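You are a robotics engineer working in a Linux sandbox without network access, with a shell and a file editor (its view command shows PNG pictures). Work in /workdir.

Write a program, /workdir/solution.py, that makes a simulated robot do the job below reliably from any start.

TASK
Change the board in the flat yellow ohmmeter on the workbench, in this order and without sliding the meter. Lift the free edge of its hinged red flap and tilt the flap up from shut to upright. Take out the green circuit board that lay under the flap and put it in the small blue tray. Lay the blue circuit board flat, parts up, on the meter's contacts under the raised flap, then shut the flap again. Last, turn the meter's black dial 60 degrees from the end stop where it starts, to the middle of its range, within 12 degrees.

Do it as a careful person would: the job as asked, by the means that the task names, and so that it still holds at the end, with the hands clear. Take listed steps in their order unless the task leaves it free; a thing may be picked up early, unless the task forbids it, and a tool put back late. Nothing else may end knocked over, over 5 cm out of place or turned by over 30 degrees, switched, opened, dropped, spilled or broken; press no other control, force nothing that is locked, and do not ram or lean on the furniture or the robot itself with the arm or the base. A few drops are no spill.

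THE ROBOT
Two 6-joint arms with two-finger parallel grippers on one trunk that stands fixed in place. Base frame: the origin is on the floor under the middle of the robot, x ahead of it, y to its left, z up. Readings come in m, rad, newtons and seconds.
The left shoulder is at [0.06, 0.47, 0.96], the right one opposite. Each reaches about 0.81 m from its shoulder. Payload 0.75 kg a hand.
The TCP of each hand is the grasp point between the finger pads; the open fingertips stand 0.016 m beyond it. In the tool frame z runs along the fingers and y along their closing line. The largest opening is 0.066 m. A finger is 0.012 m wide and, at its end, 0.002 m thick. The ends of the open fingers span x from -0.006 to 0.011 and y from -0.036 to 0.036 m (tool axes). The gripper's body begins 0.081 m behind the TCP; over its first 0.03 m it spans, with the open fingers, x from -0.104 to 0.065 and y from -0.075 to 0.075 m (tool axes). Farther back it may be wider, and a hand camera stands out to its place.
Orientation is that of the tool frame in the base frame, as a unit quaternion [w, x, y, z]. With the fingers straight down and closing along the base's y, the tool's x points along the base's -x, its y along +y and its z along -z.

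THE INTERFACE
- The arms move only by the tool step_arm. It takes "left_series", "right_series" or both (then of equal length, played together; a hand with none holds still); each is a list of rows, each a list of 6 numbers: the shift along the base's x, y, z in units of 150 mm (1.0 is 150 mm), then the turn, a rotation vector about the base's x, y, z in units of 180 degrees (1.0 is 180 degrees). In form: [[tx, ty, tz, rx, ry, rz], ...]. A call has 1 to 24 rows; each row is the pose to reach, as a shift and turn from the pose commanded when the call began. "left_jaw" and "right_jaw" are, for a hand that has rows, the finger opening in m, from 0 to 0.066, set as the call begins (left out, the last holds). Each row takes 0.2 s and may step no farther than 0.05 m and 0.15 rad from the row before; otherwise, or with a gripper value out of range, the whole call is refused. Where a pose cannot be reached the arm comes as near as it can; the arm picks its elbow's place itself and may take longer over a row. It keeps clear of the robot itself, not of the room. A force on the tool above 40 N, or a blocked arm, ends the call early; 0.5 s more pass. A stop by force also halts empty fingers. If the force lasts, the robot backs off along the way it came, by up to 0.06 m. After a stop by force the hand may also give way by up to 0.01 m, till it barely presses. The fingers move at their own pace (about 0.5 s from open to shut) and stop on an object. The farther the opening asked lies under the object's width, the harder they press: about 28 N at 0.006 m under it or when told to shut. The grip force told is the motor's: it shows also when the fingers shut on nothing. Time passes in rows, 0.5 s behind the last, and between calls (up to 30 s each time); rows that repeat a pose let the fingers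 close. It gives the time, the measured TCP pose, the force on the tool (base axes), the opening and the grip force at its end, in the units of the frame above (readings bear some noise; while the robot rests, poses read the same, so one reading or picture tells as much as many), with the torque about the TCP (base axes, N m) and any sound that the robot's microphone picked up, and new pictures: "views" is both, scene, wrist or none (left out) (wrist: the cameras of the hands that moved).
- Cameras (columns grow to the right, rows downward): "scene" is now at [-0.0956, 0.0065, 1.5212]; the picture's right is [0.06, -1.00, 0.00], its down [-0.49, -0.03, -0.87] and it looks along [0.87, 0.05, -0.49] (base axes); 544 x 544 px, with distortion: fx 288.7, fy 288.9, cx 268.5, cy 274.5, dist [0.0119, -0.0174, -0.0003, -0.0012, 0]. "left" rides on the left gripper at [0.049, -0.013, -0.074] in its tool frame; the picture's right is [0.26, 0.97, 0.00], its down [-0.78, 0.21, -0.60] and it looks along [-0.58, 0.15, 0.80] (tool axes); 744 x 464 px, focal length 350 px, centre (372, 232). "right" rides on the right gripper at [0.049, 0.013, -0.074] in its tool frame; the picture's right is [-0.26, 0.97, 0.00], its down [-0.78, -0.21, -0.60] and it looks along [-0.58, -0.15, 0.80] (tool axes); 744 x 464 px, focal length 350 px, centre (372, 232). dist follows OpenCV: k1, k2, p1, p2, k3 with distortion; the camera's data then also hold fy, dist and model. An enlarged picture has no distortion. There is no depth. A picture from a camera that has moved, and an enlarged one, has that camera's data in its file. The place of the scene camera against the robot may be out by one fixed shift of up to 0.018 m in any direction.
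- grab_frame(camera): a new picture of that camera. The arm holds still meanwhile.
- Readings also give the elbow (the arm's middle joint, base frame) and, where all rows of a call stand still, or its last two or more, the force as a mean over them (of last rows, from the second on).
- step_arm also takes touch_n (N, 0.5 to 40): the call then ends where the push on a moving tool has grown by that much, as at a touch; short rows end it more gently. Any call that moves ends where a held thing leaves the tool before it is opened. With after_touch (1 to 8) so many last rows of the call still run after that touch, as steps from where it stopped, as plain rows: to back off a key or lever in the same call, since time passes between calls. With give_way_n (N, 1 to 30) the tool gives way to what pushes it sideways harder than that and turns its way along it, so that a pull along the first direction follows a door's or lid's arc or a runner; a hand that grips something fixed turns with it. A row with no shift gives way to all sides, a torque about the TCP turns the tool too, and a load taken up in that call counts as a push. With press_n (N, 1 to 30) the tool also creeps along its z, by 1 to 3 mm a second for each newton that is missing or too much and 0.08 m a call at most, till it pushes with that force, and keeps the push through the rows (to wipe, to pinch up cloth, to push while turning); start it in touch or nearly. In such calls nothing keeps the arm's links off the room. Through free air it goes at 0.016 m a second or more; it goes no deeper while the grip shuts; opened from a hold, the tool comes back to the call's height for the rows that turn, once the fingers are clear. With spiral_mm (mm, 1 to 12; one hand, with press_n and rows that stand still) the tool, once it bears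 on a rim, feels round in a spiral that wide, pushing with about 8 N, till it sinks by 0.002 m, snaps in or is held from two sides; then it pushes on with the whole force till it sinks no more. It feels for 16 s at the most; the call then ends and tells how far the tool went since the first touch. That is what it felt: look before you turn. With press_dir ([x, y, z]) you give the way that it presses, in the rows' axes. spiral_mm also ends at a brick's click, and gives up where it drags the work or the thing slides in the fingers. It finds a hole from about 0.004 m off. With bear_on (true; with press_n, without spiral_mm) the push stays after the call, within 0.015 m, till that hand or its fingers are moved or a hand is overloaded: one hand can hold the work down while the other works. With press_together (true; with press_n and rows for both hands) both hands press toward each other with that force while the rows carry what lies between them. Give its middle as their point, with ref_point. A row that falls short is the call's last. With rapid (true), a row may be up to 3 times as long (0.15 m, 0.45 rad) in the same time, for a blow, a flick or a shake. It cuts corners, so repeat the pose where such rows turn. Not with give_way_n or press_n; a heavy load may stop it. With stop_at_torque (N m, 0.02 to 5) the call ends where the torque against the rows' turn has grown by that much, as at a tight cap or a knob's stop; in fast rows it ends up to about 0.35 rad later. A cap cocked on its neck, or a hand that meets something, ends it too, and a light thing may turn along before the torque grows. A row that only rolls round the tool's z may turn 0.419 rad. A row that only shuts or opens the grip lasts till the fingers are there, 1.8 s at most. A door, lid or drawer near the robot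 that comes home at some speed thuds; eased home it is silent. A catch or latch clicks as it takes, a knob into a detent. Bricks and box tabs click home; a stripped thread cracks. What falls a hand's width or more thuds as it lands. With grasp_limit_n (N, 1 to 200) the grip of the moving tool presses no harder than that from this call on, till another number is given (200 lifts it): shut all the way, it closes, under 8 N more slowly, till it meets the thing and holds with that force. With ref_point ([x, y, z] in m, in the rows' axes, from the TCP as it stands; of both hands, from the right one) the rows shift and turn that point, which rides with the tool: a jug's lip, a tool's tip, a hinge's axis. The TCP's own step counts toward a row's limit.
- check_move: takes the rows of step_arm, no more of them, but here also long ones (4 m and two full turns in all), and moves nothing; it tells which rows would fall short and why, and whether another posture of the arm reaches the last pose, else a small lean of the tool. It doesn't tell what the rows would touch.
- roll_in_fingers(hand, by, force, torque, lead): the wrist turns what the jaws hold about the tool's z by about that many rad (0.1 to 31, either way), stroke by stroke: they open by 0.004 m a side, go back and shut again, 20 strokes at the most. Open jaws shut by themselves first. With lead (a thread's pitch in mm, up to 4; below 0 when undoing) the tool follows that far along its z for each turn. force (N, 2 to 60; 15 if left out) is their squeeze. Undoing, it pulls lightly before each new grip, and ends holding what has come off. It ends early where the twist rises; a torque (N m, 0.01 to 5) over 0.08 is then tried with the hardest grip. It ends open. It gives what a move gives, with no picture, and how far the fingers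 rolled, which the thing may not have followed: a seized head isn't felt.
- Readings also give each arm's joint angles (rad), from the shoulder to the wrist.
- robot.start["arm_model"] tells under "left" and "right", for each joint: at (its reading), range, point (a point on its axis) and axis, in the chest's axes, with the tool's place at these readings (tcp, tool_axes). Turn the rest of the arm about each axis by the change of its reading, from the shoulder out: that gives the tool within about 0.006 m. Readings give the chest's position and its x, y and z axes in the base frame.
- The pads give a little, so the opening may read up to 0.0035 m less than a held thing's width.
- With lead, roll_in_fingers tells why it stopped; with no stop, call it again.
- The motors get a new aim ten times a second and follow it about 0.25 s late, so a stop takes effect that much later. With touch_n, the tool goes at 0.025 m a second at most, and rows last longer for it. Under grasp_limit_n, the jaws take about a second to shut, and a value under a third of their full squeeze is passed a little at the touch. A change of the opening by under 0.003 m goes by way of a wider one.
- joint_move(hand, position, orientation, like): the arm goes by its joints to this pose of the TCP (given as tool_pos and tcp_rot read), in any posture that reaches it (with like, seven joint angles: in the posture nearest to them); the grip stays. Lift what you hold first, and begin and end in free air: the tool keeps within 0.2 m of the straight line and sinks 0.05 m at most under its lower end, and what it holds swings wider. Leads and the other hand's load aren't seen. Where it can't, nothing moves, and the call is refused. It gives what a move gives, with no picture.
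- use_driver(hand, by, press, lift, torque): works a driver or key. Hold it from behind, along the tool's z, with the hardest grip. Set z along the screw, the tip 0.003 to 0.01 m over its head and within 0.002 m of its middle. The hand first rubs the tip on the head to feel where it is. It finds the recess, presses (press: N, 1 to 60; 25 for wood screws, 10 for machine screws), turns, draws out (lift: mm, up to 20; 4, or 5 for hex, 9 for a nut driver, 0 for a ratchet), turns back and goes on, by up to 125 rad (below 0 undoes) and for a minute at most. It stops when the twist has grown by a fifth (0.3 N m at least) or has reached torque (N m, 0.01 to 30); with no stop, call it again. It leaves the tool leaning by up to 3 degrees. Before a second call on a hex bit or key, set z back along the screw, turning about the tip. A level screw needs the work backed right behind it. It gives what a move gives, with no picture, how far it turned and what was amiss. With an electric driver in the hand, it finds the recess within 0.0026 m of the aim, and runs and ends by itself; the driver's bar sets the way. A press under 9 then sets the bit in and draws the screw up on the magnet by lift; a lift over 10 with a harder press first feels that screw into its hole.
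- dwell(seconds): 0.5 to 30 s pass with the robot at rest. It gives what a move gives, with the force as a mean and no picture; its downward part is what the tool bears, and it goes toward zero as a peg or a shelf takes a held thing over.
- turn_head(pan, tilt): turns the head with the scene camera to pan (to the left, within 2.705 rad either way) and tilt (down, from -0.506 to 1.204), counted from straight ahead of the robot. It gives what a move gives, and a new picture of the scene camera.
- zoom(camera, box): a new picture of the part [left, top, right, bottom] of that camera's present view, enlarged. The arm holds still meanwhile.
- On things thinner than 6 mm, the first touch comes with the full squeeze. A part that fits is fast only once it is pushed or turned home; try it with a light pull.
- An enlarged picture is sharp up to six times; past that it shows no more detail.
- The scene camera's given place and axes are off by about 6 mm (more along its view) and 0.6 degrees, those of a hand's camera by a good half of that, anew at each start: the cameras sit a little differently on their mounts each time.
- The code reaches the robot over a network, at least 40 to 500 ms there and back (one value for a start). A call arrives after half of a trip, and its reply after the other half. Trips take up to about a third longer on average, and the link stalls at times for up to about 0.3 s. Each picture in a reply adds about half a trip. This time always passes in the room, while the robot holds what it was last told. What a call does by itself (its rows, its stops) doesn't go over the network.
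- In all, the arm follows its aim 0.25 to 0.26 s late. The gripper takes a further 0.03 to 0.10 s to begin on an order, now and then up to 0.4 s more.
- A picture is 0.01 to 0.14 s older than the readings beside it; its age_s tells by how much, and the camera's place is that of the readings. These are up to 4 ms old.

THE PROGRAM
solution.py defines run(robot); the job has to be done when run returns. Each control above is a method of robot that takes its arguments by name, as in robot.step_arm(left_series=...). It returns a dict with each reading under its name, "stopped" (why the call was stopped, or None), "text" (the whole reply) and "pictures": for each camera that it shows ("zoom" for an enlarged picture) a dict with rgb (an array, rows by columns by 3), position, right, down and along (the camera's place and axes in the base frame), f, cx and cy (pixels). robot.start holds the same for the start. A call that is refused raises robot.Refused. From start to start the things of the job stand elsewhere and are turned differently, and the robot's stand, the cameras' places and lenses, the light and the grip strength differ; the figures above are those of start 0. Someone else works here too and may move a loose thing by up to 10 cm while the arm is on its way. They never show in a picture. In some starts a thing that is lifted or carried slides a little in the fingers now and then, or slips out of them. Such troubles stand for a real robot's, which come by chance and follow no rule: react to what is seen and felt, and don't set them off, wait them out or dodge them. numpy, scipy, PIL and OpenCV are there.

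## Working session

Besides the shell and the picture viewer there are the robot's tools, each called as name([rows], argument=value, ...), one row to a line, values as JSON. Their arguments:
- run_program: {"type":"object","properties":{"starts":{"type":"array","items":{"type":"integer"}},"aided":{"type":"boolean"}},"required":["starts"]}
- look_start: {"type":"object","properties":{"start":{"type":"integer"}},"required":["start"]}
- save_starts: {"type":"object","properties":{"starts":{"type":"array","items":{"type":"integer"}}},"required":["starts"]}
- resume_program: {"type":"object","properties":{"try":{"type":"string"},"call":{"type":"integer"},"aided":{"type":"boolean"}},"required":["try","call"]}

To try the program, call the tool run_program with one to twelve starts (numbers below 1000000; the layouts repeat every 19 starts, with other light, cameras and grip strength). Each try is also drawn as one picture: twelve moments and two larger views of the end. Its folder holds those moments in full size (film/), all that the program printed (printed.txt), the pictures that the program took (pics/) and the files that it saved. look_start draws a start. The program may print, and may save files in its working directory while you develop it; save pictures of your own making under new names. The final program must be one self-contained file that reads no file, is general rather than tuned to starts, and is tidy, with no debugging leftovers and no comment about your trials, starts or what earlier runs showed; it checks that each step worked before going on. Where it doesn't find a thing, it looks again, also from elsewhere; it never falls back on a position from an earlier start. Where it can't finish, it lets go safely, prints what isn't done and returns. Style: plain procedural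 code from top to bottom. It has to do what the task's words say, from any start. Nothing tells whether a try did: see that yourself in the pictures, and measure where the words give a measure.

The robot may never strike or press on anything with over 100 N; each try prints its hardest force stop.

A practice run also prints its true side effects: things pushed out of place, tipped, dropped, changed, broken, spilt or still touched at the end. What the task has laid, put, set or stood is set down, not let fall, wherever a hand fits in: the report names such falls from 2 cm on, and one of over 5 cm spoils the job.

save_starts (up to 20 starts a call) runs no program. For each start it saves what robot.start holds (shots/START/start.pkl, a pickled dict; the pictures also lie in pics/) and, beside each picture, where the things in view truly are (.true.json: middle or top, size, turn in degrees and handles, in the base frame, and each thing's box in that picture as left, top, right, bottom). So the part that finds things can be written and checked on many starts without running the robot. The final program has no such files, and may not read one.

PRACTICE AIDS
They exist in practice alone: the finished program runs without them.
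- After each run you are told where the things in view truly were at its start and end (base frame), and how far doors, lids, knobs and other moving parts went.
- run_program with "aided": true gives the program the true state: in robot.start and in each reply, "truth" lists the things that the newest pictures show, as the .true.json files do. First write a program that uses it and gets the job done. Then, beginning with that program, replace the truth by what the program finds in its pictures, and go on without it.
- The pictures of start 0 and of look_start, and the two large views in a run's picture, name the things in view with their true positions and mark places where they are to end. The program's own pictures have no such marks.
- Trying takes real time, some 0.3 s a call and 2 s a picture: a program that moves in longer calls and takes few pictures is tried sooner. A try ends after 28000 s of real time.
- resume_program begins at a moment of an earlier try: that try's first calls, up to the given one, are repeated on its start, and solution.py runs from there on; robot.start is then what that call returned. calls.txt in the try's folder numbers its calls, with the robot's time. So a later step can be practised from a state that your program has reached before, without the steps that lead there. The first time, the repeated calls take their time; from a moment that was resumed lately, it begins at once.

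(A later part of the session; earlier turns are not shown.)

```bash
cd /workdir && sed -n 1130,1500p solution.py
```

```text
        if T is not None:
            withdraw(other_hand(hand))
            travel(hand, T)
            if sight('meter', hand_view(hand), GOOD_FIT):
                return


def views_of(place):
    """Pictures of a place, the cheapest first: from the head, then with the arms aside, then from the free hands."""
    yield scene_view(place)
    for hand in HANDS:
        withdraw(hand)
    yield scene_view(place)
    for hand, distance in itertools.product(HANDS, (0.18, -0.18)):
        if load_of(hand) is not None and hold_aside(hand, place, distance):
            yield scene_view(place)
    for turn in rad([0, 30, -30]):
        for hand in sorted(HANDS, key=lambda hand: norm(place - SHOULDER[hand])):
            T = viewing_pose(hand, place, bearing(place - SHOULDER[hand]) + turn)
            if T is not None and load_of(hand) is None:
                withdraw(other_hand(hand))
                travel(hand, T)
                yield hand_view(hand)


def find(name):
    """Search the bench for a thing: round where it was last, then wherever its colour shows, then from the hands."""
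    places = [locate(name)[:3, 3]] if known(name) else []
    if places and spot(name, scene_view(places[0])):
        return
    for hand in HANDS:
        withdraw(hand)
    middle = locate('meter')[:3, 3] if known('meter') else apply(locate('head'), [0, 0, 0.9])
    blobs = sorted(blob_places(name, scene_view()), key=lambda place: norm(place - middle))
    views = []
    for place in places + blobs[:8]:
        views.append(scene_view(place))
        if spot(name, views[-1]):
            return
    if any(spot(name, view, thorough=True) for view in views[:2]):
        return
    if not any(load_of(hand) for hand in HANDS):
        places += [middle + side * locate('meter' if known('meter') else None)[:3, 1] for side in (0.2, -0.2, 0)]
    for place in places:
        for view in itertools.islice(views_of(place), 1, 5):
            if spot(name, view) or spot(name, view, thorough=True):
                return
    raise RuntimeError(f'the {NOUN[name]} cannot be found')


def find_lost():
    """Find the things that were not where expected, after making sure of the meter, by which they are sought."""
    if world['lost'] - {'tray'}:
        world['lost'].add('meter')
        if any(sight('meter', view) for view in itertools.islice(views_of(locate('meter')[:3, 3]), 2)):
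            world['lost'].discard('meter')
    for name in THINGS:
        if name in world['lost']:
            find(name)
            world['lost'].discard(name)


def flap_angle_in(view):
    """The angle at which the flap shows in a picture of the meter; None if its free edge is hidden."""
    T = inv(locate(view['camera'])) @ locate('meter')
    others = SHAPES['meter'] + bystanders('meter', view)

    def fit(angle):
        pieces = [moved_part(piece, flap_pose(angle)) for piece in FLAP_SHAPE]
        points, normals, colours = outline(view, pieces, others, T, 4)
        if len(points) < 30:
            return 0.0, angle, 0.0
        pixels = project(view, apply(T, points))
        miss, found = nearest_edges(view, view['free'], pixels, normals, colours, 5)
        fits = found * np.exp(-0.5 * (miss / 2) ** 2)
        on_free_edge = norm((points - HINGE)[:, ::2], axis=1) > 0.1
        return fits.sum() / (sample(view['free'], pixels).sum() + 10), angle, fits[on_free_edge].sum()

    rough = max(map(fit, rad(np.arange(0, 103, 3))))[1]
    share, angle, edge_points = max(map(fit, rough + rad(np.arange(-2, 2.1, 0.5))))
    return angle if share > 0.55 and edge_points > 3 else None


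def dial_angle_in(view):
    """Where the white mark on the knob points in the meter's frame; None if it does not show."""
    T = inv(locate(view['camera'])) @ locate('meter')
    angles = rad(np.arange(-180, 180, 2))
    spokes = np.c_[np.cos(angles), np.sin(angles), 0 * angles][:, None] * np.linspace(0.005, 0.011, 7)[:, None]
    pixels = project(view, apply(T, spokes + np.r_[KNOB[:2], MARK_HEIGHT]))
    light = sample(view['smooth'][..., 1].copy(), pixels).mean(1)
    bright = np.maximum(light - (light.max() + np.median(light)) / 2, 0)
    pointer = bright @ np.exp(1j * angles) / (bright.sum() + 1e-9)
    if sample(view['free'], pixels).min() < 0.5 or light.max() < 1.6 * np.median(light) + 10 or abs(pointer) < 0.95:
        return None
    return np.angle(pointer)


def measure(what, angle_in):
    loosen('meter', NUDGED / 3)
    for view in views_of(apply(locate('meter'), HINGE / 2)):
        seen = sight('meter', view)
        if not seen:
            loosen('meter', 3 * NUDGED)
            seen = sight('meter', view) or spot('meter', view)
        angle = angle_in(view) if seen else None
        if angle is not None:
            return angle
    raise RuntimeError(f'the {what} cannot be seen')


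def measure_flap():
    world['flap shut'] = False
    angle = measure('flap', flap_angle_in)
    world['flap shut'] = angle < SHUT
    world['flap'] = 0.0 if world['flap shut'] else angle
    return world['flap']


def measure_dial():
    """The mark's angle, with the hands drawn back, since a glint on a finger looks much like the mark."""
    for hand in HANDS:
        attempt(withdraw, hand)
    return measure('dial', dial_angle_in)


# ---------------------------------------------------------------- the flap
# It is led loosely between the fingers, not gripped, so that nothing tugs at the meter.

FORK_RADIUS = 0.072
FORK_DEPTH = 0.017
FORK_OPENING = 0.024


def fork_pose(angle, azimuth, tilt, flip):
    """A tool pose that reaches in from the side with a finger on each face of the flap."""
    flap = flap_pose(angle)
    along = pointing(azimuth, tilt)[:, 2]
    closing = flap[:3, 2] - (flap[:3, 2] @ along) * along
    closing *= flip / norm(closing)
    axes = np.c_[np.cross(closing, along), closing, along]
    middle = apply(flap, [-FORK_RADIUS, np.sign(along[1]) * (FORK_DEPTH / 2 - 0.014), 0])
    tip = middle + along * FORK_DEPTH / 2 / abs(along[1])
    return locate('meter') @ pose(axes, tip - axes @ [0.0034, 0, 0.016])


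def fork_slack(angle, azimuth, tilt):
    """The angle by which the flap trails the middle of the fork."""
    along = pointing(azimuth, tilt)[:, 2]
    sine = abs(flap_pose(angle)[:3, 2] @ along)
    return (FORK_OPENING * np.sqrt(1 - sine ** 2) - FORK_DEPTH * sine / abs(along[1]) - 0.006) / 2 / FORK_RADIUS


def plan_fork():
    boxes = obstacles(skip=('flap', 'tab', 'foot'))
    options = []
    for hand, side, azimuth, tilt, flip in itertools.product(
            HANDS, (1, -1), rad(np.arange(50, 91, 5)), rad(np.arange(55, 81, 5)), (1, -1)):
        fork = (side * azimuth, tilt, flip)
        arc = [fork_pose(angle, *fork) for angle in rad(np.linspace(-6, 99, 8))]
        poses = [backed_off(arc[0], 0.05)] + arc + [backed_off(arc[-1], 0.05)]
        cost = strain(hand, *poses)
        if cost < np.inf and np.abs(np.diff([joints_for(hand, T) for T in poses], axis=0)).max() < 0.8:
            cost += room_cost(min(fork_slack(angle, *fork[:2]) for angle in (0, UPRIGHT)), rad(4.5), rad(0.5))
            options.append((cost, lambda poses=poses: room_cost(
                min(hand_gap(T, FORK_OPENING, boxes) for T in poses), 0.016, 0.004), (hand, fork)))
    plan = cheapest(options)[1]
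    if plan is None:
        raise RuntimeError('the flap is out of reach')
    return plan


def swing_flap(goal):
    hand, fork = plan_fork()
    start = world['flap']
    withdraw(other_hand(hand))
    travel(hand, backed_off(fork_pose(start, *fork), 0.06))
    if not look(hand, 'meter'):
        return
    glide(hand, backed_off(fork_pose(start, *fork), 0.04), opening=FORK_OPENING + 0.004 + 0.012 * np.sin(start))
    if not look(hand, 'meter'):
        return
    close_in(hand, backed_off(fork_pose(start, *fork), 0.025), backed_off(fork_pose(start, *fork), 0.04), 0.004)
    glide(hand, fork_pose(start, *fork), stride=0.008)
    end = goal + np.sign(goal - start) * fork_slack(goal, *fork[:2]) - rad(2) * (goal == 0)
    arc = np.linspace(start, end, int(abs(end - start) / rad(5)) + 2)
    glide(hand, *[fork_pose(angle, *fork) for angle in arc], opening=FORK_OPENING, free=False)
    world['flap'], world['flap shut'] = goal, False
    glide(hand, fork_pose(goal, *fork), opening=FORK_OPENING + 0.004 + 0.012 * np.sin(goal), free=False)
    glide(hand, backed_off(fork_pose(goal, *fork), 0.06))


def set_flap(goal, tolerance):
    for swings in range(6):
        if abs(measure_flap() - goal) <= tolerance:
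            return
        if swings < 5:
            attempt(swing_flap, goal)
    raise RuntimeError(f"the flap stays at {np.degrees(world['flap']):.0f} degrees")


# ---------------------------------------------------------------- the boards
# A board is taken by its capacitor, which can be gripped from any side, or failing that by its chip. Where that arm
# cannot reach the goal, the other hand takes it over by its edges. A grip is a tool pose in the board's frame.

GOAL = {'green': 'tray', 'blue': 'meter'}
TILTS = rad(np.arange(25, 62, 4))
IN_HAND = (0.04, 0.04, 0.06, 0.0015, 0.0015, 0.0015)
GRIP_POINT = np.array([6, 0, 13]) * MM
LAID = (0.01, 0.01, 0.08, 0.003, 0.003, 0.0007)
HANDLES = [(CAPACITOR + 0.002 * UP, rad(np.arange(0, 360, 5))),
           (CHIP, rad(np.add.outer((0, 90, 180, 270), (-10, 0, 10)).ravel()))]


def grip_at(place, azimuth, tilt):
    """The grip that has the fingers' lowest corners on either side of this place on a board."""
    axes = pointing(azimuth, tilt)
    return pose(axes, place - axes @ FINGER_CORNER)


def loose_opening(grip):
    """The opening at which a grip just lets go: of the capacitor, of the chip or of the edges."""
    across = apply(grip, FINGER_CORNER)[1]
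    return 0.022 if across > CAPACITOR[1] / 2 else 0.026 if across < CHIP[1] / 2 else 0.056


def tilt_cost(tilt):
    return ((tilt - rad(33)) / rad(18)) ** 2


def resting_places(name):
    """The poses that a board may be let go in, each with a cost for being askew, off centre or not quite down."""
    support = locate(GOAL[name])
    if name == 'blue':
        return [(0, support @ pose(rot_z(yaw), PAD)) for yaw in rad([-90, 90])]
    yaws = rad(np.arange(0, 360, 7.5))
    return [(3 * wrap(yaw, np.pi / 2) ** 2 + 50 * abs(shift) + 300 * lift,
             support @ pose(rot_z(yaw), TRAY_FLOOR) @ pose(position=(shift, 0, lift)))
            for yaw, shift, lift in itertools.product(yaws, (-0.006, 0, 0.006), (0, 0.004, 0.008))]


def parking_places(name):
    """Poses on the pad for changing the grip on a board, each with a cost for the turn that is then left to do."""
    period = np.pi if name == 'blue' else 2 * np.pi
    return [(4 * abs(wrap(yaw + np.pi / 2, period)), locate('meter') @ pose(rot_z(yaw), PAD - (0.01, 0, 0)))
            for yaw in rad(np.arange(0, 360, 10))]


def spare_places(name):
    """Poses for putting a board by: on the pad, or else beside the meter, well back from the bench's edge."""
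    here = locate(name)[:3, 3]
    grid = itertools.product(rad(np.arange(0, 360, 15)), (0.03, 0.06), (1, -1), np.arange(0.15, 0.36, 0.04))
    spots = [locate('meter') @ pose(rot_z(yaw), (back, side * aside, 0)) for yaw, back, side, aside in grid]
    return parking_places(name) + [(20 + 10 * norm(T[:3, 3] - here), T) for T in spots if support_level(T[:3, 3]) == 0]


def plan_laying(name, hand, grip, places):
    """The best of these places to let go of a board in this grip, as (cost, pose). Turning it right round costs."""
    boxes = obstacles(skip=(name, 'bench', 'pad'))
    under = max(0, -apply(grip, FINGER_CORNER)[2]) * UP

    def further(board):
        T = board @ grip
        cost = strain(hand, T, backed_off(T, 0.05), shifted(T, 0.04 * UP))
        if cost == np.inf:
            return cost
        room = min(hand_gap(T, loose_opening(grip), boxes), gap(apply(board, BOARD_POINTS + 0.004 * UP), boxes))
        return cost + room_cost(room, 0.006, 0.002) + clutter_cost(T)

    wrists = np.array([board for _, board in places]) @ backed_off(grip, HAND_LENGTH)[:, 3]
    near = norm(wrists[:, :3] - SHOULDER[hand], axis=1) < WRIST_REACH + 0.01
    heading = locate(name)[:3, 0]
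    places = [(cost + 10 * max(0, -0.4 - heading @ board[:3, 0]), shifted(board, under))
              for cost, board in itertools.compress(places, near)]
    return cheapest([(cost, functools.partial(further, board), board) for cost, board in places])


def edge_grips(name, hand):
    """The edge grips in which a hand can take a board to its goal, with their costs."""
    places = resting_places(name)
    grips = [(tilt_cost(tilt), grip_at((-0.016 * np.cos(azimuth), 0, -0.0035), azimuth, tilt))
             for azimuth in (0, np.pi) for tilt in TILTS]
    grips = [(cost + plan_laying(name, hand, grip, places)[0], grip) for cost, grip in grips]
    return [(cost, grip) for cost, grip in grips if cost < np.inf]


def plan_meeting(name, giver, grip, taker_grips):
    """Where to hold a board for the other hand, low over the bench, as (cost, (board pose, the taker's grip))."""
    taker = other_hand(giver)
    loose = loose_opening(grip)
    taker_grips = [(cost + room_cost(gap_between_hands(taken, WIDE_OPEN, grip, loose), 0.022, 0.008), taken)
                   for cost, taken in taker_grips]
    taker_grips = sorted((entry for entry in taker_grips if entry[0] < np.inf), key=lambda entry: entry[0])[:2]
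    boxes = obstacles(skip=(name,))
    meter = locate('meter')

    def further(board, taken):
        room = gap(apply(board, BOARD_POINTS), boxes)
        room = min(room, hand_gap(board @ grip, loose, boxes)) if room > 0.01 else room
        room = min(room, hand_gap(board @ taken, WIDE_OPEN, boxes)) if room > 0.01 else room
        return room_cost(room, 0.018, 0.01)

    options = []
    headings = rad([40, 50, 60, 70] if taker_grips else [])
    for back, side, lean, heading in itertools.product(
            (-0.03, -0.01), np.arange(-0.06, 0.22, 0.02), rad([0, 12, 24]), headings):
        yaw = heading * (1 if giver == 'right' else -1) - bearing(grip[:3, 2])
        board = pose(rot_y(-lean) @ rot_z(yaw), apply(meter, (back, side, 0.07)))
        giver_cost = strain(giver, board @ grip, backed_off(board @ grip, 0.05))
        for cost, taken in taker_grips if giver_cost < np.inf else []:
            cost += giver_cost + strain(taker, board @ taken, backed_off(board @ taken, 0.06)) - 20 * back + 2 * lean
            for rise in (-0.03, -0.015, 0, 0.015):
                raised = shifted(board, rise * UP)
                options.append((cost + 30 * rise + 1, functools.partial(further, raised, taken), (raised, taken)))
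    return cheapest(options, 8)


def plan_pick(name, least_room, handle, onward):
    """The best way to take a board by a handle, as (cost, (hand, grip)); onward gives the cost of what follows."""
    board, boxes = locate(name), obstacles(skip=(name, 'bench', 'pad'))

    def further(hand, grip):
        T = board @ grip
        cost = room_cost(hand_gap(T, loose_opening(grip), boxes), 0.006, least_room) + clutter_cost(T)
        return cost + onward(hand, grip)[0] if cost < np.inf else cost

    options = []
    place, azimuths = handle
    for hand, azimuth, tilt in itertools.product(HANDS, azimuths, TILTS):
        grip = grip_at(place, azimuth, tilt)
        T = board @ grip
        cost = strain(hand, T, backed_off(T, 0.05), shifted(T, 0.03 * UP)) + tilt_cost(tilt)
        options.append((cost, functools.partial(further, hand, grip), (hand, grip)))
    return cheapest(options)


def plan_route(name):
    """The hand and grip that bring a board to its goal: at one go, else by both hands, else via the pad."""
    resting, parking = resting_places(name), parking_places(name)
    taker_grips = functools.lru_cache(functools.partial(edge_grips, name))
    routes = [lambda hand, grip: plan_laying(name, hand, grip, resting),
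              lambda hand, grip: plan_meeting(name, hand, grip, taker_grips(other_hand(hand))),
              lambda hand, grip: plan_laying(name, hand, grip, parking)]
    for least_room, handle, onward in itertools.product((0.002, -0.001), HANDLES, routes):
        plan = plan_pick(name, least_room, handle, onward)[1]
        if plan is not None:
            return plan
    return None


def take(hand, name, grip):
    attach(name, hand, locate(name), IN_HAND)
    world['level'] = grip[2, :3]
    world['lost'].discard(name)


def turned_in_hand(board, turn):
    return pose(position=GRIP_POINT) @ small_pose(np.r_[turn, 0, 0, 0]) @ pose(position=-GRIP_POINT) @ board


def grip_of(name):
    """The tool's pose on a held board. A sag does not count, since the board rights itself as it is set down."""
    board = world['pose'][name]
    axis = np.cross(board[:3, 2], world['level'])
    sag = np.arctan2(norm(axis), board[:3, 2] @ world['level'])
    return inv(turned_in_hand(board, axis / (norm(axis) + 1e-9) * sag))


def holds(hand, name):
    """Whether the board is still between the fingers. How it sits there is measured anew."""
    view = hand_view(hand)
    if opening_mm(hand) < 3:
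```

```bash
cd /workdir && sed -n 1500,1772p solution.py
```

```text
    if opening_mm(hand) < 3:
        return False
    loosen(name, IN_HAND)
    sight('meter', view, GOOD_FIT)
    share, lesson = match(name, view)
    if share < GOOD_FIT:
        board = inv(grip_of(name))
        guesses = [locate(hand) @ turned_in_hand(turned_in_hand(board, yaw * world['level']), (0, sag, 0))
                   for yaw in rad(np.arange(-30, 31, 10)) for sag in rad(np.arange(-48, 49, 8))]
        if discover(name, view, hand, guesses, 1.5 * np.array(IN_HAND), max(FAIR_FIT, share + 0.1)):
            return True
    if share >= FAIR_FIT:
        correct(*lesson)
    else:
        sight(name, scene_view(locate(name)[:3, 3]), GOOD_FIT)
    return True


def sits_firm(hand, name):
    before = world['pose'][name]
    return holds(hand, name) and norm(pose_step(inv(before) @ world['pose'][name])[:3]) < rad(6)


def make_room(hand, place):
    if norm(locate(hand)[:3, 3] - place) < 0.2:
        withdraw(hand)


def pick(name, hand, grip):
    world['lost'].add(name)
    withdraw(other_hand(hand))
    travel(hand, backed_off(locate(name) @ grip, 0.05))
    if not look(hand, name):
        return
    glide(hand, backed_off(locate(name) @ grip, 0.015), opening=loose_opening(grip))
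    if look(hand, name):
        close_in(hand, locate(name) @ grip, backed_off(locate(name) @ grip, 0.015))
        if 0.003 < set_opening(hand, 0) < 0.016:
            take(hand, name, grip)
            glide(hand, shifted(locate(hand), 0.012 * UP), stride=0.004)
            return
        set_opening(hand, loose_opening(grip))
    glide(hand, backed_off(locate(hand), 0.05))


def hand_over(name, giver, board, taken):
    taker, loose = other_hand(giver), loose_opening(grip_of(name))
    make_room(taker, board[:3, 3])
    carry(giver, board @ inv(world['pose'][name]))
    if not sits_firm(giver, name):
        return
    travel(taker, backed_off(locate(name) @ taken, 0.06))
    if not sits_firm(giver, name) or not look(taker, name):
        return
    glide(taker, backed_off(locate(name) @ taken, 0.025), stride=0.008)
    if look(taker, name) and doubt(taker, name) < 0.003:
        close_in(taker, locate(name) @ taken, backed_off(locate(name) @ taken, 0.025))
        if 0.044 < set_opening(taker, 0) < 0.054:
            take(taker, name, taken)
            set_opening(giver, loose)
            glide(giver, backed_off(locate(giver), 0.06), stride=0.008)
            return
        set_opening(taker, WIDE_OPEN)
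    glide(taker, backed_off(locate(taker), 0.05))


def lay(name, hand, board, support):
    """Set the held board down at this pose on its support, let go and back away.

    A support that does not show from over it is first sought anew; if it then stays hidden, that find holds.
    """
    local = inv(locate(support)) @ board
    floor = support_level(board[:3, 3])
    sag = -apply(grip_of(name) @ world['pose'][name], BOARD_POINTS)[:, 2].min()
    hover = sag + (0.042 - local[2, 3] if support == 'tray' else 0.02)

    def target(height):
        return shifted(locate(support) @ local @ grip_of(name), height * UP)

    make_room(other_hand(hand), board[:3, 3])
    carry(hand, target(hover))
    if not sits_firm(hand, name):
        return
    if not look(hand, support) and support not in world['sought']:
        world['lost'].add(support)
        world['sought'].add(support)
        return
    world['sought'].discard(support)
    glide(hand, target(hover - 0.005), target(0.007), stride=0.005)
    glide(hand, target(0), stride=0.003, free=False)
    set_opening(hand, loose_opening(grip_of(name)))
    attach(name, support, shifted(locate(support) @ local, (floor - local[2, 3]) * UP), LAID)
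    world['lost'] |= {support, name}
    raised = shifted(locate(hand), 0.006 * UP)
    glide(hand, raised, backed_off(raised, 0.045), stride=0.006)
    if look(hand, support, name):
        world['lost'] -= {support, name}


def in_place(name, slack=1.0):
    board = inv(locate(GOAL[name])) @ locate(name)
    if name == 'green':
        return (np.abs(apply(board, SHAPES[name][0]['points'])) < (0.055, 0.05, 0.02)).all()
    centred = (np.abs(board[:3, 3] - PAD) < slack * np.array([0.005, 0.005, 0.003])).all()
    return centred and abs(board[0, 0]) < slack * 0.14 and board[2, 2] > 0.995


def pass_on(name, hand):
    """Take a held board to its goal if this hand can; else give it to the other hand, or park it for a new grip."""
    board = plan_laying(name, hand, grip_of(name), resting_places(name))[1]
    if board is not None:
        return lay(name, hand, board, GOAL[name])
    meeting = plan_meeting(name, hand, inv(world['pose'][name]), edge_grips(name, other_hand(hand)))[1]
    if meeting is not None:
        return hand_over(name, hand, *meeting)
    board = plan_laying(name, hand, grip_of(name), parking_places(name))[1]
    if board is not None:
        return lay(name, hand, board, 'meter')
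    raise RuntimeError(f'the {NOUN[name]} has no way on')


def advance(name):
    """Do what comes next for a board that is not yet in place."""
    hand = world['parent'][name]
    if hand not in HANDS:
        plan = plan_route(name)
        if plan is None:
            world['lost'] |= {name, GOAL[name]}
            raise RuntimeError(f'the {NOUN[name]} is out of reach')
        pick(name, *plan)
    elif holds(hand, name):
        pass_on(name, hand)
    else:
        get_clear(hand)


def move_board(name):
    for turn in range(24):
        attempt(find_lost)
        if not world['lost'] and world['parent'][name] not in HANDS and in_place(name, 1 + turn / 24):
            return
        attempt(advance, name)
    raise RuntimeError(f'the {NOUN[name]} does not get into place')


# ---------------------------------------------------------------- the dial
# Its mark sweeps from 60 degrees left of the meter's x axis to 60 degrees right of it.

DIAL_MIDDLE = 0.0
KNOB_OPENING = 0.044


def knob_pose(azimuth, tilt):
    axes = pointing(azimuth, tilt)
    return locate('meter') @ pose(axes, KNOB - axes @ [0.0034, 0, 0.007])


def plan_stroke(turn):
    """A grip on the knob for as much of this turn as one stroke can do: (hand, azimuth, tilt, the stroke's turn)."""
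    boxes = obstacles(skip=('knob', 'stem', 'body', 'display'))
    options = []
    for hand, azimuth, tilt, strokes in itertools.product(HANDS, rad(np.arange(-180, 180, 5)), TILTS, (1, 2, 3)):
        arc = [knob_pose(azimuth + share * turn / strokes, tilt) for share in np.linspace(0, 1, 4)]
        poses = arc + [backed_off(arc[0], 0.05), backed_off(arc[-1], 0.05)]
        options.append((strain(hand, *poses) + tilt_cost(tilt) / 2 + 2 * strokes, lambda poses=poses: room_cost(
            min(hand_gap(T, KNOB_OPENING, boxes) for T in poses), 0.014, 0.005), (hand, azimuth, tilt, turn / strokes)))
    plan = cheapest(options)[1]
    if plan is None:
        raise RuntimeError('the dial is out of reach')
    return plan


def stroke_dial(turn):
    hand, azimuth, tilt, turn = plan_stroke(turn)
    withdraw(other_hand(hand))
    travel(hand, backed_off(knob_pose(azimuth, tilt), 0.05))
    if not look(hand, 'meter'):
        return
    glide(hand, backed_off(knob_pose(azimuth, tilt), 0.02), opening=KNOB_OPENING)
    if not look(hand, 'meter'):
        return
    close_in(hand, knob_pose(azimuth, tilt), backed_off(knob_pose(azimuth, tilt), 0.02), 0.002)
    if 0.022 < set_opening(hand, 0) < 0.032:
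        arc = azimuth + np.linspace(0, turn, int(abs(turn) / rad(3)) + 2)[1:]
        glide(hand, *[knob_pose(angle, tilt) for angle in arc], stride=0.015, free=False)
    set_opening(hand, KNOB_OPENING)
    glide(hand, backed_off(locate(hand), 0.05), stride=0.01)


def set_dial(goal):
    for strokes in range(7):
        turn = wrap(goal - measure_dial())
        if abs(turn) < rad(6.5 if strokes < 4 else 9):
            return
        if strokes < 6:
            attempt(stroke_dial, turn)
    raise RuntimeError(f'the dial stays {abs(np.degrees(turn)):.0f} degrees off')


# ---------------------------------------------------------------- the job

def survey():
    face(world['robot'].start['head pan, tilt'][0], 0.75)
    for hand in HANDS:
        jump(hand, readings_for(hand, rest_pose(hand)))
    find('meter')
    to_meter = locate('meter')[:3, 3] - locate('head')[:3, 3]
    face(bearing(to_meter), np.arctan2(-to_meter[2], norm(to_meter[:2])))
    attach('green', 'meter', locate('meter') @ pose(rot_z(-np.pi / 2), PAD), (0.004, 0.004, 0.05, 0.003, 0.003, 0.0003))
    world['lost'] |= {'tray', 'blue'}
    attempt(find_lost)
    for hand in HANDS:
        attempt(get_bearings, hand)


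def check_all():
    """Draw both hands back and look the finished work over."""
    if abs(wrap(measure_dial() - DIAL_MIDDLE)) > rad(10):
        raise RuntimeError('the dial is off the middle')
    if measure_flap() > rad(4):
        raise RuntimeError('the flap is not shut')
    for name in ('tray',) + BOARDS:
        loosen(name, NUDGED)
        if not sight(name, scene_view(locate(name)[:3, 3])):
            find(name)
        if name in BOARDS and not in_place(name, 2):
            raise RuntimeError(f'the {NOUN[name]} is out of its place')


def let_go(hand):
    """Set down what a hand still holds in a safe place, and draw the hand back."""
    for _ in range(4):
        name = load_of(hand)
        if name is not None and holds(hand, name):
            board = plan_laying(name, hand, grip_of(name), spare_places(name))[1]
            if board is None:
                raise RuntimeError(f'there is no safe place for the {NOUN[name]}')
            lay(name, hand, board, 'meter')
    if load_of(hand) is not None or opening_mm(hand) < 60:
        get_clear(hand)
    withdraw(hand)


def succeeds(step):
    """Do a step of the job. If it fails in any way, say why, let go and draw the hands back."""
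    try:
        step()
        return True
    except Exception as trouble:
        print(f'Trouble: {trouble}.')
    for hand in HANDS:
        try:
            attempt(let_go, hand)
        except Exception as trouble:
            print(f'The {hand} hand could not be drawn back: {trouble}.')
    return False


def run(robot):
    steps = [('find the things', survey),
             ('raise the flap', lambda: set_flap(UPRIGHT, rad(9))),
             ('put the green board in the tray', lambda: move_board('green')),
             ('lay the blue board on the contacts', lambda: move_board('blue')),
             ('shut the flap', lambda: set_flap(0.0, SHUT)),
             ('turn the dial', lambda: set_dial(DIAL_MIDDLE)),
             ('confirm the result', check_all)]
    begin(robot)
    for number, (_, step) in enumerate(steps):
        if not any(succeeds(step) for _ in range(3)):
            print(f"Not done: {', '.join(words for words, _ in steps[number:])}.")
            return
    print('The board is changed and the dial is set.')
```

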